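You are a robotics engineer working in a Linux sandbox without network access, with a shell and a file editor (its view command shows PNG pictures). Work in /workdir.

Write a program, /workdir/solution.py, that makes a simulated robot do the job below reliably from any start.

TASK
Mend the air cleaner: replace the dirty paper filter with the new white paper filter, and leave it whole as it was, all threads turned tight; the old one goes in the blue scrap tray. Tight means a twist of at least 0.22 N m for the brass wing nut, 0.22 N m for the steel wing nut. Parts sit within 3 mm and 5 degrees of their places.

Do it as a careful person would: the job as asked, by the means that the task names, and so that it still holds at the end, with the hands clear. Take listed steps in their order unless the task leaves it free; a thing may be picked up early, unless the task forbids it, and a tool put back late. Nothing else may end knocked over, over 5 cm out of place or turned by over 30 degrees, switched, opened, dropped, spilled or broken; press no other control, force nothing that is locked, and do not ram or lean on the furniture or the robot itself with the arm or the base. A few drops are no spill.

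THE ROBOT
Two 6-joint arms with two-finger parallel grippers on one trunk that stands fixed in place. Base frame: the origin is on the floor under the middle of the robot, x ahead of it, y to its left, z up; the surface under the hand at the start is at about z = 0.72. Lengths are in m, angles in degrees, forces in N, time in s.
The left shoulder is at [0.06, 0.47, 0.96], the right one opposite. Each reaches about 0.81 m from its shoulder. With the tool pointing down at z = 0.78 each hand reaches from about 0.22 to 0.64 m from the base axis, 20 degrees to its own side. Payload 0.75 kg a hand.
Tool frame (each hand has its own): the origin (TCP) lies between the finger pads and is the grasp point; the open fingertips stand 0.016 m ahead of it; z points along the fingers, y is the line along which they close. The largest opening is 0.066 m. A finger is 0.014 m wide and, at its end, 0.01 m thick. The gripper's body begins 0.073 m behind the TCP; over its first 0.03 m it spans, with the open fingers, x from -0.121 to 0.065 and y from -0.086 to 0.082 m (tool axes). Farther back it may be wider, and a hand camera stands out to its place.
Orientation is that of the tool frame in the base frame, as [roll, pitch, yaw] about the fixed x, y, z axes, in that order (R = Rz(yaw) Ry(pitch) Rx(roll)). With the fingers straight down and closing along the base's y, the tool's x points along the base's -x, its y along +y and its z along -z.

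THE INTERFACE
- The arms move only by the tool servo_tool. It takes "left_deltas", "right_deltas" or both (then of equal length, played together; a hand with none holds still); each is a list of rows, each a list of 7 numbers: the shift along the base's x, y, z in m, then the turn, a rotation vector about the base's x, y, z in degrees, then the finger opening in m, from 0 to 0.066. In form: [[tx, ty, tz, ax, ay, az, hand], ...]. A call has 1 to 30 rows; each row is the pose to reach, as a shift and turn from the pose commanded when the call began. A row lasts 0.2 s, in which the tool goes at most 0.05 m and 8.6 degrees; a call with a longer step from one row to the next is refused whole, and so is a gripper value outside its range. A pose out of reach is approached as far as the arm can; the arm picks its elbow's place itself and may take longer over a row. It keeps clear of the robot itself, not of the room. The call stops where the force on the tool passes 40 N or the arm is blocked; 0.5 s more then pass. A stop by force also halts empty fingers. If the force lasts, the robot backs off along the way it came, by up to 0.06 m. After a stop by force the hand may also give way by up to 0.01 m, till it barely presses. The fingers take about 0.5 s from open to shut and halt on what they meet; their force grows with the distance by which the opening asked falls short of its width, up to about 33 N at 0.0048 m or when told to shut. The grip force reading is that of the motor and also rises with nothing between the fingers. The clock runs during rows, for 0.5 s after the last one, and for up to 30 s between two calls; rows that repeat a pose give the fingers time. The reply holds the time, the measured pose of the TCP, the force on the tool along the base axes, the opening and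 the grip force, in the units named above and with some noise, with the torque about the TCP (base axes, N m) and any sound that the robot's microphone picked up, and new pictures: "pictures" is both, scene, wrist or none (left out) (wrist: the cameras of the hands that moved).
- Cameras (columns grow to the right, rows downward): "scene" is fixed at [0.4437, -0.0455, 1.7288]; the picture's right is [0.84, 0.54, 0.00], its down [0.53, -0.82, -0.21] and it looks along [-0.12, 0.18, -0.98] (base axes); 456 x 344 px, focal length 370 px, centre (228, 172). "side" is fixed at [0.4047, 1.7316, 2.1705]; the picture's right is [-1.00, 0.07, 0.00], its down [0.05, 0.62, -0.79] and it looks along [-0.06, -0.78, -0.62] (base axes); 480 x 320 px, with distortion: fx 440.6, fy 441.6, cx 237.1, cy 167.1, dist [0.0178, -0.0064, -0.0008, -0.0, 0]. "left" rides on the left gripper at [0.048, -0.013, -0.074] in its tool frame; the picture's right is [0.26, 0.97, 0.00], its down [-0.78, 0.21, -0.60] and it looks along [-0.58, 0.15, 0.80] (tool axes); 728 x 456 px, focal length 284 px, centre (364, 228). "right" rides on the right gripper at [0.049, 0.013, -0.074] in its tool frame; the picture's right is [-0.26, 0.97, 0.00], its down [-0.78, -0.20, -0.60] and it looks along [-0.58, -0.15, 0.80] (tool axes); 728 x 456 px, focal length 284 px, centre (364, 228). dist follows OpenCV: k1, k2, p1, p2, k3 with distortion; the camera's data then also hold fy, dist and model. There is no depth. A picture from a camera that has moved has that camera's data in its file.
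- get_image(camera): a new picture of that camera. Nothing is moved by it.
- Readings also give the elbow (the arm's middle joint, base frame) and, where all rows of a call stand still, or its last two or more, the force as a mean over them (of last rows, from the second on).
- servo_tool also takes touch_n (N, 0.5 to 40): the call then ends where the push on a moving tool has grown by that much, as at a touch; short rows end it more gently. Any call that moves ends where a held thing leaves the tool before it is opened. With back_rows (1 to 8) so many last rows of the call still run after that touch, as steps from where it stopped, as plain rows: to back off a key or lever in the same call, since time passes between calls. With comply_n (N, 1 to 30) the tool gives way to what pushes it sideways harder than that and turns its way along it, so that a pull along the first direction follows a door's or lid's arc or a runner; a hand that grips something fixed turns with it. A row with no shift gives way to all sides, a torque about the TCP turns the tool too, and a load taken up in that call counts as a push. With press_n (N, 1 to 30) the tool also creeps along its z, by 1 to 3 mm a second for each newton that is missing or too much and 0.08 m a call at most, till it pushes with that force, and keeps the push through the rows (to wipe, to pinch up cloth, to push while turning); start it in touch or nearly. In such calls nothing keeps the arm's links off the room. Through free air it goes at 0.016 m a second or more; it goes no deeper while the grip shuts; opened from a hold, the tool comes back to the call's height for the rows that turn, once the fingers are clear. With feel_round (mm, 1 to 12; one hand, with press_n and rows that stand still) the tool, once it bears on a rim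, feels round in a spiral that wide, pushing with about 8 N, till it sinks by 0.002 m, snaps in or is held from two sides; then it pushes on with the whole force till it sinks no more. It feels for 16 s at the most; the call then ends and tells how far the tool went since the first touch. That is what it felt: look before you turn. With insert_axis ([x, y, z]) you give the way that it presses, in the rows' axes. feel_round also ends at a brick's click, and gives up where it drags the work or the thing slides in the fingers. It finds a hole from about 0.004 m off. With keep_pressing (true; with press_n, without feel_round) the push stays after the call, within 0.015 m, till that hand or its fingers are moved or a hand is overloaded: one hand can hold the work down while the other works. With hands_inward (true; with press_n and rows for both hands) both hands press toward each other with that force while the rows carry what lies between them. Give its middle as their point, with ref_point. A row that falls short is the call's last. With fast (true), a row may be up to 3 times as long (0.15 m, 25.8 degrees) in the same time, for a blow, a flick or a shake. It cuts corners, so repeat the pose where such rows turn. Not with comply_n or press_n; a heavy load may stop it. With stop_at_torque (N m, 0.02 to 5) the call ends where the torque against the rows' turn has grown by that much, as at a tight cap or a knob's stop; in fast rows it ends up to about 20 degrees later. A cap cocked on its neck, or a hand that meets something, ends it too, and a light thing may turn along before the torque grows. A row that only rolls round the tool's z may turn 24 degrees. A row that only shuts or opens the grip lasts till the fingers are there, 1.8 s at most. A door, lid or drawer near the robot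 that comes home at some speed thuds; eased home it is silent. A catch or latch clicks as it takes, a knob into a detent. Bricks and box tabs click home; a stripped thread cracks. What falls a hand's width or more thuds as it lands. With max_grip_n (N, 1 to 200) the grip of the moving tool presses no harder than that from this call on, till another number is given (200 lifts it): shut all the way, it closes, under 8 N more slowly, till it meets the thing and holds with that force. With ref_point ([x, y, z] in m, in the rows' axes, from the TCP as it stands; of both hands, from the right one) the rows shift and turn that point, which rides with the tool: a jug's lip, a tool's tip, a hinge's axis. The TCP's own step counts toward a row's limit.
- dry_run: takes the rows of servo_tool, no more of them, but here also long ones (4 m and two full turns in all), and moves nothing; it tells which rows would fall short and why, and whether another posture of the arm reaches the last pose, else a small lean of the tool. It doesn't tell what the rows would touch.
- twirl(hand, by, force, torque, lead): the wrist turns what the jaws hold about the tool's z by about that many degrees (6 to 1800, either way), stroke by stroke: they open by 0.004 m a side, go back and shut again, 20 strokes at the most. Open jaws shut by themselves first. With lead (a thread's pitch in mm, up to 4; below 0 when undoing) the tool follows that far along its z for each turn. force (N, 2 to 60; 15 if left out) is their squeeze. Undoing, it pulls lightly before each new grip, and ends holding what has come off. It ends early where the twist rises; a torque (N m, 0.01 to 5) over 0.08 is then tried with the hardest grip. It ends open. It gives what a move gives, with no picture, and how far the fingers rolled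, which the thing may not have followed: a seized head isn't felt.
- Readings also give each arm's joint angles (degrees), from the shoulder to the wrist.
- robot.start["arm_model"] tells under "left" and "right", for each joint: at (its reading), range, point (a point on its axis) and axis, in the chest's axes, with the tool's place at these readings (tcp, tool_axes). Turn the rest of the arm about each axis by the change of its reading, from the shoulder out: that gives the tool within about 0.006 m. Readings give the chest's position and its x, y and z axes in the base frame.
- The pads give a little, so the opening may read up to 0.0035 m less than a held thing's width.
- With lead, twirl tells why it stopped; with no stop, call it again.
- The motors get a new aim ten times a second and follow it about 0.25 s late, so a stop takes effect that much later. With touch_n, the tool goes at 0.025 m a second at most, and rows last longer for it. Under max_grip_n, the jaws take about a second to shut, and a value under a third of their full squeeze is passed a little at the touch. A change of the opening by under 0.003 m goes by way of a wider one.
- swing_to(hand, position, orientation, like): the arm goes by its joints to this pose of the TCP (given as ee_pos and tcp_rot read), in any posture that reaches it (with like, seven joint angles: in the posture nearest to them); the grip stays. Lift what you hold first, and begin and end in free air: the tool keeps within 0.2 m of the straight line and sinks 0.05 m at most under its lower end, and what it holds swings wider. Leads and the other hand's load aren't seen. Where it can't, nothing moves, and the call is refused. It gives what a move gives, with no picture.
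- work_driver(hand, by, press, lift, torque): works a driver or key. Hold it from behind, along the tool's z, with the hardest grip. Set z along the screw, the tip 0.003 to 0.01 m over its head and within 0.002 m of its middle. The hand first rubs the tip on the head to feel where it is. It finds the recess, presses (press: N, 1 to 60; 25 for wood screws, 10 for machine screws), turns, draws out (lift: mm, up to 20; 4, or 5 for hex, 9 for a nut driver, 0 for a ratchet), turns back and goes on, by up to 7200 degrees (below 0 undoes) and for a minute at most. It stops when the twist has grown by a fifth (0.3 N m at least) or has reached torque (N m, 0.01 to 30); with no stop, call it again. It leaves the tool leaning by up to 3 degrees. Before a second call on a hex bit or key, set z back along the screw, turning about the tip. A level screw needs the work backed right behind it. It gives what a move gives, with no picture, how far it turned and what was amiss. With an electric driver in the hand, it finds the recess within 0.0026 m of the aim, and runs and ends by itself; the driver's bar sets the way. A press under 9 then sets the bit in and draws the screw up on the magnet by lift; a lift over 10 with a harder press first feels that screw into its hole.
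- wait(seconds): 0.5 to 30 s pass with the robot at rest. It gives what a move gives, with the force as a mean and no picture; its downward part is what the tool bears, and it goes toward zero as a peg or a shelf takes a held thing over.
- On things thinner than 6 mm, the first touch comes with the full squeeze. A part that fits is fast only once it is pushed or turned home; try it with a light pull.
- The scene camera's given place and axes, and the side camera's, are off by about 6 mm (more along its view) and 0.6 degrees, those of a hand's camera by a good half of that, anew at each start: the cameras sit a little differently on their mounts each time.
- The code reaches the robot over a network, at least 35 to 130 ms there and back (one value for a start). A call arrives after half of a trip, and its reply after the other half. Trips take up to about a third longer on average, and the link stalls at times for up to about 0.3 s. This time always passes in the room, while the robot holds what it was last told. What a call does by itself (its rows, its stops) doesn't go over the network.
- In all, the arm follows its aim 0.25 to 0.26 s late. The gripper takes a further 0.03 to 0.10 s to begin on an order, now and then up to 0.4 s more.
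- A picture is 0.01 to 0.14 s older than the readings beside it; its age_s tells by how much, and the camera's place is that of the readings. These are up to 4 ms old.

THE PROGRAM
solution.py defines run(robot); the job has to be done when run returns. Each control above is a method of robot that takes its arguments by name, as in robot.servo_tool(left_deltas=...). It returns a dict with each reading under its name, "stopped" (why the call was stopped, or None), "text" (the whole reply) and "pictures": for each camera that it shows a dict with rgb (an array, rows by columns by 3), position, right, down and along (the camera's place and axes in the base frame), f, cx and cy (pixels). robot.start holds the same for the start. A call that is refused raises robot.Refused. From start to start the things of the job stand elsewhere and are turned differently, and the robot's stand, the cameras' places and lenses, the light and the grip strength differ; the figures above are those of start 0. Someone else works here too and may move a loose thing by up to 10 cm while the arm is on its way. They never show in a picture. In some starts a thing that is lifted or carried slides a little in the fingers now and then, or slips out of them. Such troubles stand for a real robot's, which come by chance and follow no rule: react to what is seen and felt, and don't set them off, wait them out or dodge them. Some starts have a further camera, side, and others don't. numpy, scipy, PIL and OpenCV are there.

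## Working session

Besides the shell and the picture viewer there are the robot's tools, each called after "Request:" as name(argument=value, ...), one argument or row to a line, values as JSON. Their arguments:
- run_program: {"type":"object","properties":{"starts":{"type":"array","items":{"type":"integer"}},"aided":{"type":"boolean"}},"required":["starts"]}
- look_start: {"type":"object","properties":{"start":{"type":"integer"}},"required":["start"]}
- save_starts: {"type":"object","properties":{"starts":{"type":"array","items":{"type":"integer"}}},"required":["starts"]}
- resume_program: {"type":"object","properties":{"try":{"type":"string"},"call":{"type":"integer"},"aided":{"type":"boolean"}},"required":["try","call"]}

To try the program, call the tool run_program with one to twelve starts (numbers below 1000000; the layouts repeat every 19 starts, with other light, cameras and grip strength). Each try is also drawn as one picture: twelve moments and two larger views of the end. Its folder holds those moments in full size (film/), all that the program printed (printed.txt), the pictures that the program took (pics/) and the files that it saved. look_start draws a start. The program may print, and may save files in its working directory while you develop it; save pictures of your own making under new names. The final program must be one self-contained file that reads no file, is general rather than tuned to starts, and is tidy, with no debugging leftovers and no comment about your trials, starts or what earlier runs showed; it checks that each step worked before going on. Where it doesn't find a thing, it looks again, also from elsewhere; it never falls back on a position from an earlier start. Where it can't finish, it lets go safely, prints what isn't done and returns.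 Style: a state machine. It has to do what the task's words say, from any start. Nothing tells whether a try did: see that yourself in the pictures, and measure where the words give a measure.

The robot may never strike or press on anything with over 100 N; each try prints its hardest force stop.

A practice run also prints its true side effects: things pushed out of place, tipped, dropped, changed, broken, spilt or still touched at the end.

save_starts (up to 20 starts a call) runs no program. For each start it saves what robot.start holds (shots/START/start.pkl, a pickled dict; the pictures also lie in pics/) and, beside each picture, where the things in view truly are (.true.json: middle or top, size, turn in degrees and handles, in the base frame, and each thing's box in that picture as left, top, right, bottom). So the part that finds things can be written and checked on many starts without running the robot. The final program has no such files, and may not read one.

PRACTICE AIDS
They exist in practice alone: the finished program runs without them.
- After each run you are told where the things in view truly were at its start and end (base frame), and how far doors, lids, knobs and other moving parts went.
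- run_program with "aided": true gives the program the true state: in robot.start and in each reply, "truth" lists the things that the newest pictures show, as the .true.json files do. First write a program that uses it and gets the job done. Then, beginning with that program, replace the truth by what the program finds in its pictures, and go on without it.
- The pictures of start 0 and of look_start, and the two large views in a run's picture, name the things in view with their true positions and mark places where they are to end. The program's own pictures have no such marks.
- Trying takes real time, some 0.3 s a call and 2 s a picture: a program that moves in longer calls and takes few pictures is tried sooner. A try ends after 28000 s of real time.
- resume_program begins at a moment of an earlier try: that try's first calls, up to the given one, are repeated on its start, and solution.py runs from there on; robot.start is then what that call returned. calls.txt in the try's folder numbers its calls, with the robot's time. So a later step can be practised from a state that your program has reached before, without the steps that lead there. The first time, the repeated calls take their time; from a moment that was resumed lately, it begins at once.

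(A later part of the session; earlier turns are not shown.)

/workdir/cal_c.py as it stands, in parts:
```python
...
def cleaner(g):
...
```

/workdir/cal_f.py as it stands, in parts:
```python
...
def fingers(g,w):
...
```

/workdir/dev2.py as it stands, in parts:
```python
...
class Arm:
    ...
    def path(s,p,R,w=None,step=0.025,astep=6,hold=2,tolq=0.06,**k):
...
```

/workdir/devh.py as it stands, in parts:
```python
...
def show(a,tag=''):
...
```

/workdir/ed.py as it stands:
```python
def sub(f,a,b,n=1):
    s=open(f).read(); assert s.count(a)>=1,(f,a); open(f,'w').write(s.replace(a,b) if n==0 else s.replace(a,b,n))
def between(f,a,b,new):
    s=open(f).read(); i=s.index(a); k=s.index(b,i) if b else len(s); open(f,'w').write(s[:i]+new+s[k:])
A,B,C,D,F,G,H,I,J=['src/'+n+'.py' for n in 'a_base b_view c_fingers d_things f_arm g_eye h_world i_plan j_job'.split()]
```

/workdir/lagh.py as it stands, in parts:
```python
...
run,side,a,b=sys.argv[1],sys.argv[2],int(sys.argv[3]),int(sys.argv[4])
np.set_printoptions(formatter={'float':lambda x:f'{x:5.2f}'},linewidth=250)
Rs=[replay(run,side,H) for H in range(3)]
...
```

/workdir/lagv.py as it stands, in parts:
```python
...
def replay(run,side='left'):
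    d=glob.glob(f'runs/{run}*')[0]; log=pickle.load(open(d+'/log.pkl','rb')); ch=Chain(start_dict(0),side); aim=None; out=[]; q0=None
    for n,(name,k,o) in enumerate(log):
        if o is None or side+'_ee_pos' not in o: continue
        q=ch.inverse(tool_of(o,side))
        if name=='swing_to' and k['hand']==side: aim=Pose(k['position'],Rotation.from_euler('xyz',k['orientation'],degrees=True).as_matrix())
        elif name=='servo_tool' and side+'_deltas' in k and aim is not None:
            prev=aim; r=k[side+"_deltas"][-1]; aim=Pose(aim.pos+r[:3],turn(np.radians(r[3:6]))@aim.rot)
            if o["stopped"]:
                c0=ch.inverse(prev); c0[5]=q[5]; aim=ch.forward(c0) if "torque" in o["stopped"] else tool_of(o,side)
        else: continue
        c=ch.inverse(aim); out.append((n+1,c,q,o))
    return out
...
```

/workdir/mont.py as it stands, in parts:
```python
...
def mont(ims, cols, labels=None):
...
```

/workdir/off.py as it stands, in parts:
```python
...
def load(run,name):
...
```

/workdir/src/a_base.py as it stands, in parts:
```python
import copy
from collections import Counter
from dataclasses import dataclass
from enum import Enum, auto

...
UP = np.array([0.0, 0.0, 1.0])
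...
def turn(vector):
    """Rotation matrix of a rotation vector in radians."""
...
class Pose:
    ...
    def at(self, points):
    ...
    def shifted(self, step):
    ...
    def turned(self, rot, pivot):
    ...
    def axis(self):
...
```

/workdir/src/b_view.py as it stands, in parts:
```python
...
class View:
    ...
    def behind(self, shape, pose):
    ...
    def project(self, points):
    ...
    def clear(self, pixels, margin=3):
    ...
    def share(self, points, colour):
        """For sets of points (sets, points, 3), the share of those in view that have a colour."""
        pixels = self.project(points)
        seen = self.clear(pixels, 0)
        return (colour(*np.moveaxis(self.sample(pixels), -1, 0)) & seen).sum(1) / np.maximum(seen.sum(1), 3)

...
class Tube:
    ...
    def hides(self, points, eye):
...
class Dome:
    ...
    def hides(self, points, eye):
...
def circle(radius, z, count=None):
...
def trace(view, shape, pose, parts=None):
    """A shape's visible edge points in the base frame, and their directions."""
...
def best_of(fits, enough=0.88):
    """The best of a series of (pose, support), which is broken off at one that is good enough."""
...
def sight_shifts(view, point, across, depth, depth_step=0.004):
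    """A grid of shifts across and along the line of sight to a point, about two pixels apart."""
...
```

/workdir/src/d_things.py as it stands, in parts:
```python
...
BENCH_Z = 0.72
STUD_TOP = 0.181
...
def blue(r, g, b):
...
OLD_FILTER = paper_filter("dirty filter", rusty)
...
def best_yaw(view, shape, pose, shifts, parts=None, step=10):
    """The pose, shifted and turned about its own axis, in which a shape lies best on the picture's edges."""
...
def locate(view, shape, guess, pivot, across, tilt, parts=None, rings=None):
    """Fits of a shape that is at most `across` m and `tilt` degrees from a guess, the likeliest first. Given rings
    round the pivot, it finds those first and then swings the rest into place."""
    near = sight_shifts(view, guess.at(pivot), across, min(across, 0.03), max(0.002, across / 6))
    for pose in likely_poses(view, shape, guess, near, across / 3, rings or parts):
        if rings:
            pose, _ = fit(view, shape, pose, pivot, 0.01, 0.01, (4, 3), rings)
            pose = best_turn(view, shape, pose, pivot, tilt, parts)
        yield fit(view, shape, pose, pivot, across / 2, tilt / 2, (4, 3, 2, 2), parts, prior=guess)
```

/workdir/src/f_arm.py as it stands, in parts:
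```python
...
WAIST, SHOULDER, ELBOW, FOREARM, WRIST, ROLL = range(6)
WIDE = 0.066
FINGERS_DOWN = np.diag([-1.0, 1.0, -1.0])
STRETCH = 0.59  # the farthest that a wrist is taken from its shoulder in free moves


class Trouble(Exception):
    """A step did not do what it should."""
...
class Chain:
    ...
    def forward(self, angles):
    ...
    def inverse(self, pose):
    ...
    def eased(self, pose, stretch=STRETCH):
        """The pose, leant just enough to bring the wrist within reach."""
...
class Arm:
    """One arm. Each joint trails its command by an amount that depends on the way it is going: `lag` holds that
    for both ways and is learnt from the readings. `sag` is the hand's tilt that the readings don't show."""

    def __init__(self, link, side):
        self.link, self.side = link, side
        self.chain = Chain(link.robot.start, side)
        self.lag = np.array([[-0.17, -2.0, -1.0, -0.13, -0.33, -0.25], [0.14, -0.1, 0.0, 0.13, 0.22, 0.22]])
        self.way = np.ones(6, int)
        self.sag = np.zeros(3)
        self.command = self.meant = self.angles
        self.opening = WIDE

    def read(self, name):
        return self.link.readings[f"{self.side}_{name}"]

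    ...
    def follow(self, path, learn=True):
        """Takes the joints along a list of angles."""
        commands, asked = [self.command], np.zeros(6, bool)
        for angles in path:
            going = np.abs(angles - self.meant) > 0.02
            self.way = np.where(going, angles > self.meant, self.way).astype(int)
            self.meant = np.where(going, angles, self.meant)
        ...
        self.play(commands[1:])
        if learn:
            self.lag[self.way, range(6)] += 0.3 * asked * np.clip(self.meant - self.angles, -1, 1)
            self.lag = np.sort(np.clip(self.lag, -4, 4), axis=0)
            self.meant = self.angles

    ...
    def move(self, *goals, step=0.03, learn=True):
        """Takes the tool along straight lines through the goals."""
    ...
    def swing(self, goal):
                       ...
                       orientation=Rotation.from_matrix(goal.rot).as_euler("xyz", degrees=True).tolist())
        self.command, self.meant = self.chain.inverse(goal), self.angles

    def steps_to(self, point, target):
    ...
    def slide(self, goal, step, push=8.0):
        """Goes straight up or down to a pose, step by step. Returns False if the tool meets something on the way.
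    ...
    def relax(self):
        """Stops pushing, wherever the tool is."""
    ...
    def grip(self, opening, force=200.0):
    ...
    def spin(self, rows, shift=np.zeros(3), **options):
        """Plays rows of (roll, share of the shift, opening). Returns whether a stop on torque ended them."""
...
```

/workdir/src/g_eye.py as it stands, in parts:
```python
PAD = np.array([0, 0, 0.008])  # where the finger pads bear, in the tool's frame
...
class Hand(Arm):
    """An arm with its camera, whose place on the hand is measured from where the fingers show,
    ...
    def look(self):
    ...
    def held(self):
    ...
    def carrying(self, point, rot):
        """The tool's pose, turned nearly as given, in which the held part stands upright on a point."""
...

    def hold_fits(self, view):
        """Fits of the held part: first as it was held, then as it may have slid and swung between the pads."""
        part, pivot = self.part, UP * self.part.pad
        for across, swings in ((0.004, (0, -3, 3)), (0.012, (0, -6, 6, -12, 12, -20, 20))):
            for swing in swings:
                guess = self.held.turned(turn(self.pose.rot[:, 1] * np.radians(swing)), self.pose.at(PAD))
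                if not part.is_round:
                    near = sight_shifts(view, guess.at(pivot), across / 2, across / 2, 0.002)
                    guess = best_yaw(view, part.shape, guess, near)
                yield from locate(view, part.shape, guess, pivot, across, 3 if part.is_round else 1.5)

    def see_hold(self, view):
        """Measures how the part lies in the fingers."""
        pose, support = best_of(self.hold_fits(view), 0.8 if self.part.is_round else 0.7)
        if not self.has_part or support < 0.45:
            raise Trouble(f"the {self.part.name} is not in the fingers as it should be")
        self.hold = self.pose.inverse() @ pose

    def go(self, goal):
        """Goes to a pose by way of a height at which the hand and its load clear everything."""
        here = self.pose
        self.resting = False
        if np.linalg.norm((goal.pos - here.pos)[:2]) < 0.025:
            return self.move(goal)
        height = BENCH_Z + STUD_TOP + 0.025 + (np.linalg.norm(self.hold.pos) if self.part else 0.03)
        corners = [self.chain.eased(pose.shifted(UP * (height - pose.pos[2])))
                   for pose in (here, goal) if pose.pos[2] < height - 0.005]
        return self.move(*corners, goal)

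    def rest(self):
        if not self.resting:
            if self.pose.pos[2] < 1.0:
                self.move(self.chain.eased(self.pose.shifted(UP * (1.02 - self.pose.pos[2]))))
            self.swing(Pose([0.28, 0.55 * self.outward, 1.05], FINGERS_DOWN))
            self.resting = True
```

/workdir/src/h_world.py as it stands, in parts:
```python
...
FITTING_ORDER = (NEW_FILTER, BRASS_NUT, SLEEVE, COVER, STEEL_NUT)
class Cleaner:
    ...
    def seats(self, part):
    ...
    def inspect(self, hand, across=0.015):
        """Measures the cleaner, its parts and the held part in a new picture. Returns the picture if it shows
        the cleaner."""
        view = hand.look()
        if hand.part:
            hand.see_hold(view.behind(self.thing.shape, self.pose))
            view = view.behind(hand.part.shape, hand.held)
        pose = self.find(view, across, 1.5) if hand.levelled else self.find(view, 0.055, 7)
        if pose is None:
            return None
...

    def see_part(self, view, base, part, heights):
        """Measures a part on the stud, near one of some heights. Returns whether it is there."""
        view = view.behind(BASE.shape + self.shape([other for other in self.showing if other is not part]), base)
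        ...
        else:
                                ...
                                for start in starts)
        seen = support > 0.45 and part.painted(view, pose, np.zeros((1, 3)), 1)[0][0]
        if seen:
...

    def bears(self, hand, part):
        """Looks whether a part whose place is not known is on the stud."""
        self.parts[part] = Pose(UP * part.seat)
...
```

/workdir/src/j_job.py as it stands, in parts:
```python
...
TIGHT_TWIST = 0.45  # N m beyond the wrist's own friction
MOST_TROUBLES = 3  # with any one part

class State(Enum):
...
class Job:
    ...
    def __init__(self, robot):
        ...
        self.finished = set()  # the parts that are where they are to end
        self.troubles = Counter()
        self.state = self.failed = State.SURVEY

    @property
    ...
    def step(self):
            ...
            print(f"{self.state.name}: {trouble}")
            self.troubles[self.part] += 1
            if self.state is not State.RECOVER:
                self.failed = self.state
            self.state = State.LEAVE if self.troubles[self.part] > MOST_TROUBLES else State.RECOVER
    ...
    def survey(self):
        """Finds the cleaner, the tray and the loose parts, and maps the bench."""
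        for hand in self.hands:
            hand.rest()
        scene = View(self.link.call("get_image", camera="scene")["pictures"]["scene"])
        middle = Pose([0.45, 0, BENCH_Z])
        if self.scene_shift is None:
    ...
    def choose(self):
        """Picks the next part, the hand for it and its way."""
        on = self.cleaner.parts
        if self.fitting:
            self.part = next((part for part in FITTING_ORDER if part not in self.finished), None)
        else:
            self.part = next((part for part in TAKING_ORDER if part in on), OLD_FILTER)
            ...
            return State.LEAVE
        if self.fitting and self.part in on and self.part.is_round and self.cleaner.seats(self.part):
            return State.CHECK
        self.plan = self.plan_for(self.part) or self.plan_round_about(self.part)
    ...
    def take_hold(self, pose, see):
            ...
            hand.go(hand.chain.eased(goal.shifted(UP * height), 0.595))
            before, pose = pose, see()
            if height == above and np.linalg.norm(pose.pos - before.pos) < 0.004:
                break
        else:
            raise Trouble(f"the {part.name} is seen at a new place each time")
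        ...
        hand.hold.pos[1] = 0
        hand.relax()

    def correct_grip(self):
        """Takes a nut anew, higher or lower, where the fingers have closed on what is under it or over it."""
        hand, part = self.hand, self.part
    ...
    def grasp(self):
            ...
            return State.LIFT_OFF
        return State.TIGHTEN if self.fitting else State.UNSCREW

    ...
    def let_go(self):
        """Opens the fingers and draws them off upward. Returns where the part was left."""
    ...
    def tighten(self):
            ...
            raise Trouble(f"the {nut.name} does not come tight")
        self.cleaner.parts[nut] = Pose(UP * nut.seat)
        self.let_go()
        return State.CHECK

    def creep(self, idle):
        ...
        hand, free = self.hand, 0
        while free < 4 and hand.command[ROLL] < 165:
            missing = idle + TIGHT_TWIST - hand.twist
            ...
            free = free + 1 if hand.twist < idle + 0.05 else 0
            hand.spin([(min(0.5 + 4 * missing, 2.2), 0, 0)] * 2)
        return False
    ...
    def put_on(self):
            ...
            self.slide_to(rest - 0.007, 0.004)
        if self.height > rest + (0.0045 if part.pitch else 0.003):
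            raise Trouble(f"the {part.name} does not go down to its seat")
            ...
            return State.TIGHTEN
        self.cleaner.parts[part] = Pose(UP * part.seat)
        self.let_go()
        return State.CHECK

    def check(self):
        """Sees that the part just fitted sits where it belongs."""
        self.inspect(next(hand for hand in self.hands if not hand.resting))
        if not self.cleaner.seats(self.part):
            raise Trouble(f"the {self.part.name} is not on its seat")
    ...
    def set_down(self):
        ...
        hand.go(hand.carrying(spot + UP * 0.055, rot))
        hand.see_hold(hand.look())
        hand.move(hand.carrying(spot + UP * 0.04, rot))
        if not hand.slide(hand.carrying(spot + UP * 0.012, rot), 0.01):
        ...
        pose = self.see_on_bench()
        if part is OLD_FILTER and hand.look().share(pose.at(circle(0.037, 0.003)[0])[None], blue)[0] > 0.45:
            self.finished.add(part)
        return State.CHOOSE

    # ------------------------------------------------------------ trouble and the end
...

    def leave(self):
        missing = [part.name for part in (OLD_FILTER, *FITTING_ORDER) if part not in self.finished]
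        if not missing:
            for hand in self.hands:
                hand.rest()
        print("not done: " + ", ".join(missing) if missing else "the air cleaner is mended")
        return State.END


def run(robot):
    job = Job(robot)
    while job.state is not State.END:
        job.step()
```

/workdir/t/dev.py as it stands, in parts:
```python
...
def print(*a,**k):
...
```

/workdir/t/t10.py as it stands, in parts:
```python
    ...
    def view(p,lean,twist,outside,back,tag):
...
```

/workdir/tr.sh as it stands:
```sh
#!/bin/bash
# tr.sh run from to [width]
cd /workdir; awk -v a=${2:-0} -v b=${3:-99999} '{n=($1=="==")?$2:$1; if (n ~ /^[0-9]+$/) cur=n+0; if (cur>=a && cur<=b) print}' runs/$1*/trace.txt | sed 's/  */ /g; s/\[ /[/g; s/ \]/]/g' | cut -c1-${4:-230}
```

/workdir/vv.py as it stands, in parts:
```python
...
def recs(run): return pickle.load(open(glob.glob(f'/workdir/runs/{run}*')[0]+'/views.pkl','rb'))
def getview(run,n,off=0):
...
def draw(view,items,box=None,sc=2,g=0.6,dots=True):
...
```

```bash
cd /workdir && cp -r src old/src_029 && python3 - <<'EOF'
from ed import *
# ---- arm: command kept after a torque stop, re-sync, bounded lag
sub(F,'''STRETCH = 0.59  # the farthest that a wrist is taken from its shoulder in free moves
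''','''STRETCH = 0.59  # the farthest that a wrist is taken from its shoulder in free moves
USUAL_LAG = np.array([[-0.17, -2.2, -0.9, -0.13, -0.33, -0.25], [0.14, -0.1, 0.0, 0.13, 0.22, 0.22]])
LAG_SPREAD = np.array([0.4, 1.3, 0.8, 0.5, 0.6, 0.5])
''')
sub(F,'''    for both ways and is learnt from the readings. `sag` is the hand's tilt that the readings don't show."""''',
'''    for both ways and is learnt from the readings. `sag` is the hand's tilt that the readings don't show.
    After a call that ended early the arm is `adrift`: its command is known only roughly."""''')
sub(F,'''        self.lag = np.array([[-0.17, -2.0, -1.0, -0.13, -0.33, -0.25], [0.14, -0.1, 0.0, 0.13, 0.22, 0.22]])
''','''        self.lag = USUAL_LAG.copy()
''')
sub(F,'''        self.opening = WIDE

''','''        self.opening = WIDE
        self.adrift = True

''')
sub(F,'''            self.command = self.meant = self.angles
            if "torque grew" not in str(reply["stopped"]):
                raise Trouble(f"the {self.side} arm stopped: {reply['stopped'] or 'out of reach'}")
''','''            self.meant, self.adrift = self.angles, True
            if "torque grew" not in str(reply["stopped"]):
                self.command = self.meant
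                raise Trouble(f"the {self.side} arm stopped: {reply['stopped'] or 'out of reach'}")
            self.command = np.r_[self.command[:ROLL], self.meant[ROLL]]
''')
sub(F,'''            self.lag[self.way, range(6)] += 0.3 * asked * np.clip(self.meant - self.angles, -1, 1)
            self.lag = np.sort(np.clip(self.lag, -4, 4), axis=0)
''','''            self.lag[self.way, range(6)] += 0.3 * asked * np.clip(self.meant - self.angles, -1, 1)
            self.lag = np.sort(np.clip(self.lag, USUAL_LAG - LAG_SPREAD, USUAL_LAG + LAG_SPREAD), axis=0)
''')
sub(F,'''        self.command, self.meant = self.chain.inverse(goal), self.angles
''','''        self.command, self.meant, self.adrift = self.chain.inverse(goal), self.angles, False
''')
sub(D,"across / 2, tilt / 2, (4, 3, 2, 2), parts, prior=guess)","across / 2, (tilt / 2, tilt / 2, 5), (4, 3, 2, 2), parts, prior=guess)")
EOF
cat > lagstat.py <<'EOF'
from lagv import *
np.set_printoptions(formatter={'float':lambda x:f'{x:5.2f}'},linewidth=250)
for run in sys.argv[1:]:
  for side in ('left','right'):
    R=replay(run,side); rows=[]; ok=True
    d=glob.glob(f'runs/{run}*')[0]; log=pickle.load(open(d+'/log.pkl','rb'))
    for (n,c,q,o),(_,c0,q0,_) in zip(R[1:],R):
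        if log[n-1][0]=='swing_to': ok=True; continue
        if o['stopped']: ok=False
        if ok and log[n][0]=='get_image' if n<len(log) else False: rows.append((q-q0,c-q))
    if len(rows)<10: continue
    dq=np.array([r[0] for r in rows]); lag=np.array([r[1] for r in rows])
    print(run,side,len(rows))
    for s in (-1,1):
        print('  ',s,*[np.percentile(lag[dq[:,j]*s>0.5,j],[5,50,95]) if (dq[:,j]*s>0.5).any() else '-' for j in range(6)])
EOF
python3 lagstat.py 028_start0 028_start5 028_start6 029_start0 029_start1 029_start14
```

```text
028_start0 left 47
   -1 [-0.25 -0.20 -0.08] [-2.96 -1.39  0.12] [-1.26 -0.74 -0.09] [-0.30 -0.13  0.06] [-0.65 -0.23  0.35] [-0.73 -0.31  0.04]
   1 [-0.13  0.10  0.22] [-0.86 -0.24  0.06] [-1.04  0.01  0.47] [-0.03  0.09  0.26] [-0.23  0.29  0.56] [-0.29  0.18  0.41]
028_start0 right 15
   -1 [-0.19 -0.15  0.01] [-1.88 -0.31 -0.04] [-1.56 -0.91 -0.19] [-0.32 -0.17 -0.01] [-0.45 -0.14  0.47] [-0.24 -0.12  0.11]
   1 [ 0.04  0.07  0.17] [-0.49 -0.32  0.17] [-1.21 -0.68  0.37] [-0.18  0.00  0.20] [ 0.08  0.22  0.50] [ 0.06  0.19  0.43]
028_start5 left 54
   -1 [-0.38 -0.16  0.12] [-3.23 -2.21  0.12] [-1.44 -0.87 -0.11] [-0.28 -0.02  0.38] [-0.42  0.03  0.39] [-0.69 -0.24  0.21]
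   1 [-0.26 -0.03  0.30] [-0.38 -0.11  0.21] [-0.35 -0.10  0.31] [-0.26  0.10  0.46] [-0.16  0.16  0.64] [-0.64  0.08  0.52]
028_start6 left 12
   -1 [-0.23 -0.02  0.07] [-2.64 -2.56 -2.45] [-1.80 -1.09 -0.12] [-0.23 -0.06  0.38] [-0.49 -0.01  0.24] [-0.58 -0.32  0.02]
   1 [-0.01  0.18  0.27] [-0.70 -0.28  0.29] [-0.15  0.26  0.44] [ 0.37  0.37  0.37] [-0.21  0.41  0.77] [-0.80 -0.11  0.11]
028_start6 right 36
   -1 [-0.30  0.02  0.08] [-3.47 -2.60 -0.10] [-1.13 -0.42  0.73] [-0.31 -0.10  0.05] [-0.77 -0.50  0.37] [-0.44 -0.07  0.39]
   1 [-0.04  0.16  0.35] [-0.98 -0.37 -0.03] [-1.03  0.28  0.74] [-0.22 -0.04  0.27] [-0.59 -0.03  0.56] [-0.08  0.37  0.82]
029_start0 left 76
   -1 [-0.24 -0.12  0.04] [-2.81 -2.26  0.17] [-1.17 -0.69 -0.16] [-0.69 -0.19  0.24] [-0.59 -0.26  0.13] [-0.47 -0.21  0.76]
   1 [-0.12  0.05  0.20] [-0.43 -0.11  0.08] [-0.76 -0.17  0.25] [-0.19  0.08  0.33] [-0.22  0.09  0.55] [-0.28  0.15  0.46]
029_start0 right 11
   -1 [-0.16 -0.12  0.13] [-2.00 -0.21 -0.05] [-1.16 -0.60 -0.10] [-0.63 -0.22 -0.05] [-0.34 -0.13  0.30] [-0.45 -0.11  0.27]
   1 [ 0.11  0.17  0.24] [-0.40 -0.32 -0.08] [-1.06 -0.06  0.10] [-0.02 -0.01  0.09] [-0.25 -0.06  0.44] [ 0.10  0.33  0.89]
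029_start1 left 83
   -1 [-0.52 -0.15  0.10] [-3.34 -1.90 -0.00] [-0.95 -0.52  0.29] [-0.51 -0.06  0.31] [-0.61 -0.16  0.08] [-1.17 -0.26  0.16]
   1 [-0.17  0.08  0.42] [-0.61 -0.21  0.14] [-0.51 -0.05  0.36] [-0.22 -0.04  0.46] [-0.41  0.13  0.49] [-0.82  0.01  0.36]
029_start14 left 14
   -1 [-0.28 -0.20 -0.08] [-3.01 -2.47 -0.39] [-1.30 -0.63 -0.46] [-0.01  0.57  0.98] [-0.54  0.04  0.25] [-0.73 -0.12  0.55]
   1 [ 0.02  0.09  0.15] [-0.53 -0.25 -0.12] [-0.86 -0.23  0.37] [-0.48 -0.01  0.12] [-0.32  0.11  0.44] [-0.86  0.13  0.44]
029_start14 right 70
   -1 [-0.30 -0.17  0.21] [-3.42 -2.38 -0.34] [-1.39 -0.89  0.52] [-0.30 -0.03  0.29] [-0.59 -0.09  0.46] [-0.70 -0.33  0.26]
   1 [-0.11  0.06  0.22] [-0.98 -0.14  0.14] [-1.25 -0.15  0.27] [-0.10  0.11  0.47] [-0.48  0.32  0.56] [-0.37  0.00  0.32]
```

```bash
cd /workdir && cat > holdt.py <<'EOF'
exec(open('/workdir/vv.py').read().split("if __name__")[0])
import re
def held_recs(run):
    tr=open(glob.glob(f'/workdir/runs/{run}')[0]+'/trace.txt').read()
    ns=sorted({int(m.group(1)) for m in re.finditer(r'^ (\d+) (?:hold|inspect .*HELD)',tr,re.M)})
    return ns
if __name__=='__main__':
  for run in sys.argv[1:]:
    prev={}
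    for n in held_recs(run):
        v,items=getview(run,n); part,P=items[-1]
        if part.is_round: continue
        hold=v.tool.inverse()@P; guess=prev.get(part) if prev.get('n',0)>n-25 and part in prev else hold
        class H: pass
        h=H(); h.part=part; h.pose=v.tool; h.held=v.tool@guess
        fits=[]
        for f in Hand.hold_fits(h,v):
            fits.append(f)
            if len(fits)>=9 or (f[1]>0.9 and len(fits)>0 and '-a' not in sys.argv): break
        def d(P): q=v.tool.inverse()@P; return f"{np.round(q.pos*1000,1)} sw{np.degrees(q.axis[0]):.1f}"
        best=max(fits,key=lambda f:f[1]); first=next((f for f in fits if f[1]>0.8),best)
        print(run,n,part.name[:5],'rec',d(P),'| new',d(first[0]),[round(f[1],2) for f in fits])
        prev[part]=v.tool.inverse()@first[0]; prev['n']=n
EOF
time python3 holdt.py 029_start14 029_start1 029_start0 028_start6
```

```text
029_start14 63 steel rec [-2.5  0.3 17. ] sw3.9 | new [-1.2 -0.3 16.2] sw0.9 [0.79, 0.79, 0.79, 0.68, 0.71, 0.74, 0.83, 0.78, 0.83]
029_start14 67 steel rec [-2.3 -0.  17. ] sw4.0 | new [-1.5 -0.4 16.7] sw0.9 [0.84, 0.86, 0.83, 0.87, 0.86, 0.87, 0.91]
029_start14 69 steel rec [-2.1 -0.3 16.8] sw3.9 | new [-0.6 -0.  15.2] sw0.6 [0.92]
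029_start14 223 brass rec [-0.8 -0.1 21.1] sw-2.4 | new [-0.6 -0.1 20.6] sw-2.5 [0.85, 0.83, 0.82, 0.79, 0.78, 0.79, 0.77, 0.8, 0.69]
029_start14 233 brass rec [-0.3 -0.  19.9] sw-2.4 | new [-0.5 -0.1 20.3] sw-2.4 [0.88, 0.88, 0.89, 0.79, 0.78, 0.79, 0.87, 0.87, 0.87]
029_start14 235 brass rec [-0.4 -0.  20.1] sw-2.4 | new [-0.4 -0.1 20.2] sw-2.4 [0.92]
029_start14 372 brass rec [ 0.2  0.  20.2] sw-0.6 | new [-0.1  0.1 20.7] sw-0.2 [0.93]
029_start14 374 brass rec [-1.7  0.2 28.7] sw11.3 | new [-0.3  0.  21.2] sw-0.3 [0.83, 0.7, 0.97]
029_start14 377 brass rec [-5.8 -1.  25.7] sw17.2 | new [ 0.4  0.2 19.8] sw-0.2 [0.96]
029_start14 391 brass rec [-5.8 -0.7 24.5] sw20.3 | new [ 0.6  0.2 19.3] sw0.0 [0.93]
029_start14 394 brass rec [-5.2 -0.6 24.6] sw17.5 | new [ 0.2  0.1 19.9] sw0.2 [0.97]
029_start14 406 brass rec [-2.3  0.5 22.8] sw11.8 | new [-0.3  0.3 22.7] sw0.5 [0.89, 0.89, 0.89, 0.91]
029_start14 440 brass rec [ 0.4 -0.1 18.8] sw-2.4 | new [ 0.5 -0.1 18.5] sw-2.3 [0.86, 0.86, 0.86, 0.84, 0.7, 0.86, 0.81, 0.81, 0.82]
029_start14 442 brass rec [ 0.7 -0.  18.1] sw-2.3 | new [ 0.6 -0.1 18.3] sw-2.2 [0.96]
029_start14 445 brass rec [ 0.6 -0.1 18.3] sw-2.4 | new [ 0.8 -0.1 18. ] sw-2.3 [0.95]
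029_start1 57 steel rec [-1.  -0.2 17.4] sw0.1 | new [-1.3 -0.  18. ] sw0.1 [0.8, 0.8, 0.82, 0.83, 0.81, 0.77, 0.81, 0.81, 0.81]
029_start1 61 steel rec [-1.6 -0.  18.3] sw0.4 | new [-1.7  0.1 18.4] sw0.2 [0.88, 0.9]
029_start1 63 steel rec [-2.3  0.1 19.4] sw0.4 | new [-2.2  0.2 19.3] sw0.1 [0.9]
029_start1 229 brass rec [-0.9  0.3 21.1] sw-0.6 | new [-0.4 -0.  20.3] sw-0.6 [0.79, 0.77, 0.77, 0.68, 0.68, 0.66, 0.71, 0.69, 0.71]
029_start1 239 brass rec [-0.7  0.2 20.9] sw-0.6 | new [-0.7  0.1 20.8] sw-0.5 [0.88, 0.88, 0.88, 0.81, 0.81, 0.79, 0.73, 0.73, 0.73]
029_start1 241 brass rec [-0.6  0.2 20.7] sw-0.7 | new [-0.6  0.1 20.8] sw-0.4 [0.84, 0.84, 0.84, 0.74, 0.74, 0.74, 0.87, 0.89, 0.87]
029_start1 374 brass rec [ 0.   0.1 18.8] sw-0.5 | new [ 0.2  0.1 18.6] sw-0.5 [0.87, 0.87, 0.87, 0.79, 0.81, 0.81, 0.84, 0.83, 0.83]
029_start1 376 brass rec [-0.2  0.1 19.2] sw-0.5 | new [-0.2  0.1 19.1] sw-0.5 [0.86, 0.86, 0.86, 0.77, 0.78, 0.77, 0.83, 0.82, 0.83]
029_start1 379 brass rec [ 0.   0.1 18.7] sw-0.5 | new [-0.   0.2 18.9] sw-0.5 [0.87, 0.86, 0.87, 0.77, 0.78, 0.78, 0.78, 0.78, 0.79]
029_start1 612 steel rec [-0.1  0.1 18.3] sw0.2 | new [ 0.2  0.  17.8] sw0.3 [0.92]
029_start1 614 steel rec [-0.3  0.1 18.5] sw0.3 | new [-0.2  0.1 18.4] sw0.4 [0.85, 0.87, 0.87, 0.92]
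029_start1 617 steel rec [-0.3  0.2 18.7] sw0.3 | new [-0.4  0.1 18.7] sw0.3 [0.79, 0.81, 0.79, 0.86, 0.89, 0.89, 0.86, 0.86, 0.86]
029_start0 67 steel rec [-0.2  0.1 20.3] sw-1.3 | new [-0.2  0.  20.5] sw-1.3 [0.87, 0.84, 0.85, 0.83, 0.83, 0.81, 0.78, 0.78, 0.78]
029_start0 71 steel rec [-0.7  0.1 21.4] sw-1.2 | new [-0.2 -0.1 20.2] sw-1.1 [0.94]
029_start0 73 steel rec [-0.7  0.1 21.5] sw-1.2 | new [-0.6  0.  21.3] sw-1.1 [0.94]
029_start0 239 brass rec [-0.5  0.1 19.7] sw0.0 | new [-0.3 -0.  19.1] sw-0.0 [0.75, 0.77, 0.77, 0.72, 0.75, 0.7, 0.68, 0.7, 0.68]
029_start0 249 brass rec [-0.9  0.  20.4] sw-0.1 | new [-0.8  0.  20.3] sw-0.0 [0.86, 0.86, 0.86, 0.84, 0.82, 0.82, 0.8, 0.82, 0.82]
029_start0 252 brass rec [-0.5 -0.1 19.7] sw-0.1 | new [-0.5 -0.1 19.7] sw-0.0 [0.91]
029_start0 400 brass rec [ 0.1  0.  19.4] sw-0.8 | new [ 0.2 -0.  19.2] sw-0.7 [0.87, 0.87, 0.87, 0.85, 0.83, 0.85, 0.9]
029_start0 403 brass rec [ 0.2  0.1 19.4] sw-0.6 | new [ 0.2  0.  19.4] sw-0.5 [0.95]
029_start0 406 brass rec [ 0.3  0.  19.3] sw-0.5 | new [ 0.2  0.  19.4] sw-0.4 [0.92]
029_start0 640 steel rec [ 1.2 -0.  19.5] sw-9.2 | new [ 1.1 -0.  19.6] sw-9.0 [0.88, 0.88, 0.9, 0.89, 0.87, 0.87, 0.91]
029_start0 642 steel rec [ 0.8  0.  20.3] sw-9.3 | new [-0.   0.1 21. ] sw-6.2 [0.76, 0.74, 0.74, 0.85, 0.85, 0.82, 0.81, 0.82, 0.81]
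029_start0 645 steel rec [ 1.  -0.  19.9] sw-9.3 | new [-0.2  0.2 21.4] sw-6.1 [0.83, 0.82, 0.83, 0.75, 0.74, 0.74, 0.76, 0.8, 0.79]
028_start6 65 steel rec [-0.2  0.  21.4] sw-0.9 | new [-0.5 -0.1 21.7] sw-1.0 [0.91]
028_start6 69 steel rec [-1.  -0.3 22.4] sw-1.0 | new [-1.2 -0.4 22.8] sw-1.2 [0.93]
028_start6 72 steel rec [-0.1 -0.1 20.9] sw-1.3 | new [-0.3 -0.2 21.2] sw-1.4 [0.91]
028_start6 234 brass rec [-0.2 -0.  21.1] sw-3.6 | new [ 0.3  0.  19.7] sw-0.4 [0.74, 0.74, 0.76, 0.83, 0.85, 0.83, 0.61, 0.55, 0.56]
028_start6 244 brass rec [-0.3  0.  21.6] sw-3.4 | new [-0.3  0.2 20.6] sw-0.5 [0.91]
028_start6 246 brass rec [ 0.6  0.2 19.7] sw-3.0 | new [-0.1  0.2 20.3] sw-0.6 [0.93]
028_start6 257 brass rec [ 0.4 -0.2 17.4] sw-3.2 | new [-0.7 -0.3 18.6] sw-0.7 [0.87, 0.86, 0.88, 0.89, 0.89, 0.89, 0.96]
real	0m41.846s
user	0m40.683s
sys	0m0.860s
```

```bash
cd /workdir && ./tr.sh 029_start0 624 660 250; ./tr.sh 029_start14 12 70 200 | grep -v "turn False"
```

```text
 624 inspect ok site [406.2 49.2 717.8] y-92.8 sag [-1.9 -0.4 0.] cover[-0.2 0.5 66.1] 0.83 0.83 c0.85
 T steel [401 203] z0 t0 y-13.0 | brass@[0 0] z126 t0 y90.0 | cover@[1 -1] z66 t0 | foam@[0 0] z70 t0 | dirty [390 -130] z4 t0 | white@[0 -1] z66 t0 | base [0.406, 0.05] y-90.0
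== 624 CHOOSE cover sim 1038 real 2007
 plan left lean -10 take -17 [0.4182 0.1949 0.72] leave -51 None
== 624 PICK_UP steel wing nut sim 1038 real 2008
 627 bench (array([403.3, 202.5, 716.3]), -16) 0.9 T steel [401 203] z0 t0 y-13.0 | base [0.406, 0.05] y-90.0
 629 bench (array([401.1, 202. , 720.3]), -16) 0.84 T steel [401 203] z0 t0 y-13.0 | base [0.406, 0.05] y-90.0
 631 bench (array([401.3, 201.7, 720.]), -16) 0.85 T steel [401 203] z0 t0 y-13.0 | base [0.406, 0.05] y-90.0
 632 trim 1 rounds left [0.1 0.2 0.]
 634 slide True off [2. -1.7 1.4] F [-6.2, 6.3, 5.5]
 636 trim 2 rounds left [0.1 0.5 0.5]
 637 grip (0, 200.0) w 0.0135 f 32.8
 640 hold [1.2 -0. 19.5] ax [-9.2 0.7] w 0.0135 H0.88/1 T steel [402 201] z33 t1 y-13.0 | base [0.406, 0.05] y-90.0
== 640 PUT_ON steel wing nut sim 1059 real 2046
 642 inspect ok site [406.6 48.6 718.7] y-92.5 sag [-2. -0.3 0.] cover[0.4 0.8 66.3] HELD [-1.2 0.8 203.9] tilt [0.1 0.4] hold [0.8 0. 20.3] H0.77/1 0.85 0.98 c0.88
 T steel@[0 1] z205 t1 y-47.0 | brass@[0 0] z126 t0 y90.0 | cover@[1 -1] z66 t0 | foam@[0 0] z70 t0 | dirty [390 -130] z4 t0 | white@[0 -1] z66 t0 | base [0.406, 0.05] y-90.0
 645 inspect ok site [406.7 48.8 718.4] y-92.6 sag [-1.9 -0.2 0.] cover[0.4 0.9 66.2] HELD [-0.1 0.1 186.2] tilt [-0. -0.] hold [1. -0. 19.9] H0.79/1 0.91 1.0 c0.89
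 T steel@[-1 0] z187 t0 y-47.0 | brass@[0 0] z126 t0 y90.0 | cover@[1 -1] z66 t0 | foam@[0 0] z70 t0 | dirty [390 -130] z4 t0 | white@[0 -1] z66 t0 | base [0.406, 0.05] y-90.0
 647 trim 2 rounds left [5.8 0.4 0.1]
 648 dip F [-2.8, 5.3, 2.4] h 173.6 at [0.4 0.1 173.6]
 650 slide False off [0.1 -0.5 5.5] F [-1.9, 3.0, 9.8] h 173.5
== 651 TIGHTEN steel wing nut sim 1075 real 2083
 652 turn False roll 89.2 tw 0.07 w 0.0143 at [-3.8 0.8 193.1] F [-2.9, 3.5, 1.8]
 654 turn False roll 89.4 tw 0.11 w 0.0134 at [-3.2 1.3 193.8] F [-4.2, 6.6, -0.3]
 656 turn False roll 89.3 tw 0.11 w 0.0133 at [-2.2 2.1 193.8] F [6.3, -7.3, 8.3]
 658 turn False roll 89.2 tw 0.06 w 0.0129 at [-2.1 2.2 194.] F [0.6, 0.3, 1.5]
 660 turn False roll 89.6 tw 0.01 w 0.0129 at [-1.9 2. 193.9] F [-3.1, 4.3, 1.3]
 12 seek scrap tray [447. -262.5 720.] 0.94
 12 seek new filter [475.5 211.8 720.] 0.99
== 12 CHOOSE sim 36 real 60
 plan right lean 0 take 47 None leave -29 [0.55 -0.17 0.72]
== 12 GRASP steel wing nut sim 36 real 60
 15 inspect ok site [454.4 -49.8 721.7] y-91.8 sag [-2.7 1.1 0.] cover[-0.1 0.1 66.1] steel[-0.1 -0. 168.7] 0.89 0.86 c0.91 s0.88
 T steel@[0 0] z168 t0 y-90.0 | cover@[0 0] z66 t0 | white [472 217] z0 t0 | base [0.455, -0.05] y-90.0
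 17 inspect ok site [454.9 -50. 721.7] y-91.7 sag [-2.7 1. 0.] cover[0. 0. 66.1] steel[-0.1 0. 168.2] 0.91 0.89 c0.93 s0.83
 T steel@[0 0] z168 t0 y-90.0 | cover@[0 0] z66 t0 | white [472 217] z0 t0 | base [0.455, -0.05] y-90.0
 19 inspect ok site [455. -49.8 721.] y-91.7 sag [-2.7 0.9 0.] cover[0.1 0. 66.1] steel[0.1 0. 168.2] 0.91 0.87 c0.93 s0.87
 T steel@[0 0] z168 t0 y-90.0 | cover@[0 0] z66 t0 | white [472 217] z0 t0 | base [0.455, -0.05] y-90.0
 19 trim 0 rounds left [0. 0.3 0.4]
 21 slide True off [-0. -0.3 -2.] F [13.0, 13.5, 1.0]
 25 trim 4 rounds left [0.9 0.4 0.]
 26 grip (0, 200.0) w 0.0137 f 32.5
== 27 UNSCREW steel wing nut sim 70 real 120
== 62 LIFT_OFF steel wing nut sim 181 real 371
 63 inspect ok site [456.8 -48.7 720.9] y-90.9 sag [-2.6 0.2 0.] cover[-0.5 0.7 66.1] HELD [-1.2 0.8 173.8] tilt [4.7 -4.7] hold [-2.5 0.3 17.] H0.71/15 0.74 0.74 0.75 0.77 c0.91
 T steel@[0 0] z175 t2 y20.0 | cover@[1 1] z66 t0 | white [472 217] z0 t0 | base [0.455, -0.05] y-90.0
 66 slide True off [-0.4 -0.5 -7.8] F [10.2, 11.3, -1.2] h 185.3
 67 hold [-2.3 -0. 17.] ax [4. 0.4] w 0.0129 H0.8/1 T steel@[0 -1] z187 t1 y19.0 | base [0.455, -0.05] y-90.0
== 67 SET_DOWN steel wing nut sim 194 real 417
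 69 hold [-2.1 -0.3 16.8] ax [3.9 0.7] w 0.0129 H0.75/1 T steel [547 -170] z55 t5 y-53.0 | base [0.455, -0.05] y-90.0
```

```bash
cd /workdir && python3 - <<'EOF'
from ed import *
# ---- colour shares leave out what is known to be hidden
sub(B,'''        seen = self.clear(pixels, 0)
        return (colour''','''        seen = self.clear(pixels, 0) & ~self.screen.hides(points.reshape(-1, 3), self.camera.pos).reshape(len(points), -1)
        return (colour''')
between(G,'    def hold_fits','    def rest(self)','''    def hold_fits(self, view):
        """Fits of the held part: first as it was held, then as it may have slid and swung between the pads.
        A swing has to fit clearly better to count."""
        part, pivot = self.part, UP * self.part.pad
        for across, swing in [(0.004, 0)] + [(0.012, swing) for swing in (0, -5, 5, -11, 11, -19, 19)]:
            guess = self.held.turned(turn(self.pose.rot[:, 1] * np.radians(swing)), self.pose.at(PAD))
            if not part.is_round:
                near = sight_shifts(view, guess.at(pivot), across / 2, across / 2, 0.002)
                guess = best_yaw(view, part.shape, guess, near)
            for pose, support in locate(view, part.shape, guess, pivot, across, 3 if part.is_round else 1.5):
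                yield pose, support - 0.1 * bool(swing)

    def see_hold(self, view):
        """Measures how the part lies in the fingers."""
        pose, support = best_of(self.hold_fits(view), 0.84)
        if not self.has_part or support < 0.45:
            raise Trouble(f"the {self.part.name} is not in the fingers as it should be")
        self.hold = self.pose.inverse() @ pose

    def raised(self, pose, height):
        return self.chain.eased(pose.shifted(UP * max(height - pose.pos[2], 0)))

    def go(self, goal):
        """Goes to a pose by way of a height at which the hand and its load clear everything."""
        height = BENCH_Z + STUD_TOP + 0.025 + (np.linalg.norm(self.hold.pos) if self.part else 0.03)
        self.resting = False
        if self.adrift:
            self.move(self.raised(self.pose, height), learn=False)
            self.swing(self.chain.forward(self.command))
        if np.linalg.norm((goal.pos - self.pose.pos)[:2]) < 0.025:
            return self.move(goal)
        return self.move(*(self.raised(pose, height) for pose in (self.pose, goal) if pose.pos[2] < height - 0.005), goal)

''')
sub(G,'''            if self.pose.pos[2] < 1.0:
                self.move(self.chain.eased(self.pose.shifted(UP * (1.02 - self.pose.pos[2]))))
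''','''            if self.pose.pos[2] < 1.0:
                self.move(self.raised(self.pose, 1.02))
''')
sub(F,'''        if learn:
            self.lag[self.way, range(6)] += 0.3 * asked * np.clip(self.meant - self.angles, -1, 1)
''','''        if learn:
            self.lag[self.way, range(6)] += 0.3 * asked * (not self.adrift) * np.clip(self.meant - self.angles, -1, 1)
''')
# ---- cleaner
sub(H,'''        """Measures a part on the stud, near one of some heights. Returns whether it is there."""''','''        """Measures a part on the stud, near one of some heights. Returns whether it is there."""''')
sub(H,"seen = support > 0.45 and","seen = support > 0.58 and")
sub(H,'''        """Looks whether a part whose place is not known is on the stud."""''','''        """Looks whether a part is on the stud, and where."""''')
# ---- job
sub(J,"MOST_TROUBLES = 3","MOST_TROUBLES = 6")
sub(J,'''        self.troubles = Counter()
''','''        self.troubles = Counter()
        self.surveyed = False
''')
sub(J,'''            self.troubles[self.part] += 1
''','''            self.troubles[self.part] += 1
            self.surveyed = False
''')
sub(J,'''        for hand in self.hands:
            hand.rest()
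        scene =''','''        for hand in self.hands:
            hand.rest()
        self.surveyed = True
        scene =''')
sub(J,'''        on = self.cleaner.parts
        if self.fitting:''','''        on = self.cleaner.parts
        if not self.surveyed:
            return State.SURVEY
        if self.fitting:''')
sub(J,'''        if self.fitting and self.part in on and self.part.is_round and self.cleaner.seats(self.part):
            return State.CHECK''','''        if self.fitting and self.part in on and self.cleaner.seats(self.part) and \\
                (self.part.is_round or self.failed is State.CHECK):
            return State.CHECK''')
sub(J,'''            before, pose = pose, see()
''','''            before, pose = pose, see()
            if np.linalg.norm(pose.pos - before.pos) > 0.025:
                raise Trouble(f"the {part.name} has been moved")
''')
sub(J,'''        return State.TIGHTEN if self.fitting else State.UNSCREW''','''        return State.TIGHTEN if self.fitting and self.failed is not State.CHECK else State.UNSCREW''')
sub(J,'''        hand.relax()
        hand.grip(self.part.opening)
        hand.move(hand.pose.shifted(UP * 0.035), step=0.008)
        return pose''','''        hand.relax()
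        hand.grip(self.part.opening)
        hand.move(hand.raised(hand.pose, min(hand.pose.pos[2] + 0.035, 1.0)), step=0.008)
        return pose''')
sub(J,'''        self.cleaner.parts[nut] = Pose(UP * nut.seat)
        self.let_go()
''','''        hand.grip(nut.opening)
        self.let_go()
''')
sub(J,"hand.spin([(min(0.5 + 4 * missing, 2.2), 0, 0)] * 2)","hand.spin([(min(0.8 + 7 * missing, 3.5), 0, 0)] * 2)")
sub(J,"while free < 4 and","while free < 3 and")
sub(J,'''        if self.height > rest + (0.0045 if part.pitch else 0.003):''','''        if self.height > rest + (0.0045 if part.pitch else 0.014):''')
sub(J,'''        self.cleaner.parts[part] = Pose(UP * part.seat)
        self.let_go()
''','''        self.let_go()
''')
sub(J,'''        self.inspect(next(hand for hand in self.hands if not hand.resting))
        if not self.cleaner.seats(self.part):''','''        hand = next(hand for hand in self.hands if not hand.resting)
        if not (self.cleaner.bears(hand, self.part) and self.cleaner.seats(self.part)):''')
sub(J,'''        hand.see_hold(hand.look())
        hand.move(hand.carrying(spot + UP * 0.04, rot))''','''        view = hand.look()
        hand.see_hold(view)
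        scrap = part is OLD_FILTER and np.linalg.norm(spot - self.tray.pos) < 0.025
        if scrap and not self.in_tray(view.behind(part.shape, hand.held), spot):
            raise Trouble("the tray is not where it was")
        hand.move(hand.carrying(spot + UP * 0.04, rot))''')
sub(J,'''        if part is OLD_FILTER and hand.look().share(pose.at(circle(0.037, 0.003)[0])[None], blue)[0] > 0.45:
            self.finished.add(part)
        return State.CHOOSE
''','''        if scrap:
            if not self.in_tray(hand.look().behind(part.shape, pose), pose.pos):
                raise Trouble(f"the {part.name} is not in the tray")
            self.finished.add(part)
        return State.CHOOSE

    @staticmethod
    def in_tray(view, spot):
        """Whether all that shows round a filter's spot is blue."""
        return view.share(circle(0.036, 0.002)[0][None] + spot, blue)[0] > 0.7
''')
between(J,'    def leave(self):','def run(robot)','''    def leave(self):
        """Puts down whatever is still held, takes the hands away and tells what isn't done."""
        for hand in self.hands:
            with suppress(Trouble):
                if hand.has_part:
                    hand.slide(hand.pose.shifted(UP * (BENCH_Z - 0.01 - hand.held.pos[2])), 0.008)
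            hand.part = None
            with suppress(Trouble):
                hand.grip(WIDE)
                hand.rest()
        missing = [part.name for part in (OLD_FILTER, *FITTING_ORDER) if part not in self.finished]
        print("not done: " + ", ".join(missing) if missing else "the air cleaner is mended")
        return State.END


''')
sub(A,"from collections import Counter\n","from collections import Counter\nfrom contextlib import suppress\n")
EOF
cat > trayt.py <<'EOF'
exec(open('/workdir/vv.py').read().split("if __name__")[0])
import re
for run in ['029_start0','029_start1','029_start14','028_start0','028_start5','028_start6']:
    cks=sorted((int(os.path.basename(f).split('_')[1]),f) for f in glob.glob(f'/workdir/runs/{run}/ck_*SET_DOWN.pkl'))
    for n,f in cks:
        job=load(run,f'{n}_SET_DOWN')
        if job.part is not OLD_FILTER: continue
        spot=job.plan.leave.spot
        rs=[r[0] for r in recs(run) if r[0]>n][:2]
        for k in rs:
            v,items=getview(run,k); part,P=items[-1]
            pos=spot if P.pos[2]>0.75 else P.pos
            vb=v.behind(part.shape,P); pts=circle(0.036,0.002)[0]+pos
            print(run,k,np.round(P.pos,3),np.round(spot-job.tray.pos,3),vb.share(pts[None],blue),(vb.clear(vb.project(pts),0)&~vb.screen.hides(pts,vb.camera.pos)).sum())
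EOF
python3 trayt.py
```

```text
029_start0 313 [ 0.398 -0.141  0.78 ] [0.    0.    0.004] [0.] 0
029_start0 327 [ 0.397 -0.139  0.72 ] [0.    0.    0.004] [1.] 41
029_start1 293 [ 0.26  -0.04   0.777] [0.    0.    0.004] [1.] 22
029_start1 306 [ 0.26  -0.043  0.726] [0.    0.    0.004] [1.] 36
029_start14 284 [ 0.449 -0.263  0.778] [0.    0.    0.004] [0.] 0
029_start14 298 [ 0.449 -0.262  0.723] [0.    0.    0.004] [1.] 37Traceback (most recent call last):
  File "/workdir/trayt.py", line 8, in <module>
    spot=job.plan.leave.spot
         ^^^^^^^^^^^^^^
AttributeError: 'Plan' object has no attribute 'leave'. Did you mean: 'lean'?
```

```bash
cd /workdir && cat > tmp/x.py <<'EOF'
exec(open('/workdir/vv.py').read().split("if __name__")[0])
cv2.imwrite('/workdir/tmp/a.png',mont([draw(*getview(r,n),None,1) for r,n in [('029_start0',313),('029_start1',293),('029_start14',284),('029_start14',298)]],2,list('abcd')))
EOF
python3 tmp/x.py
```

```text
(no output)
```

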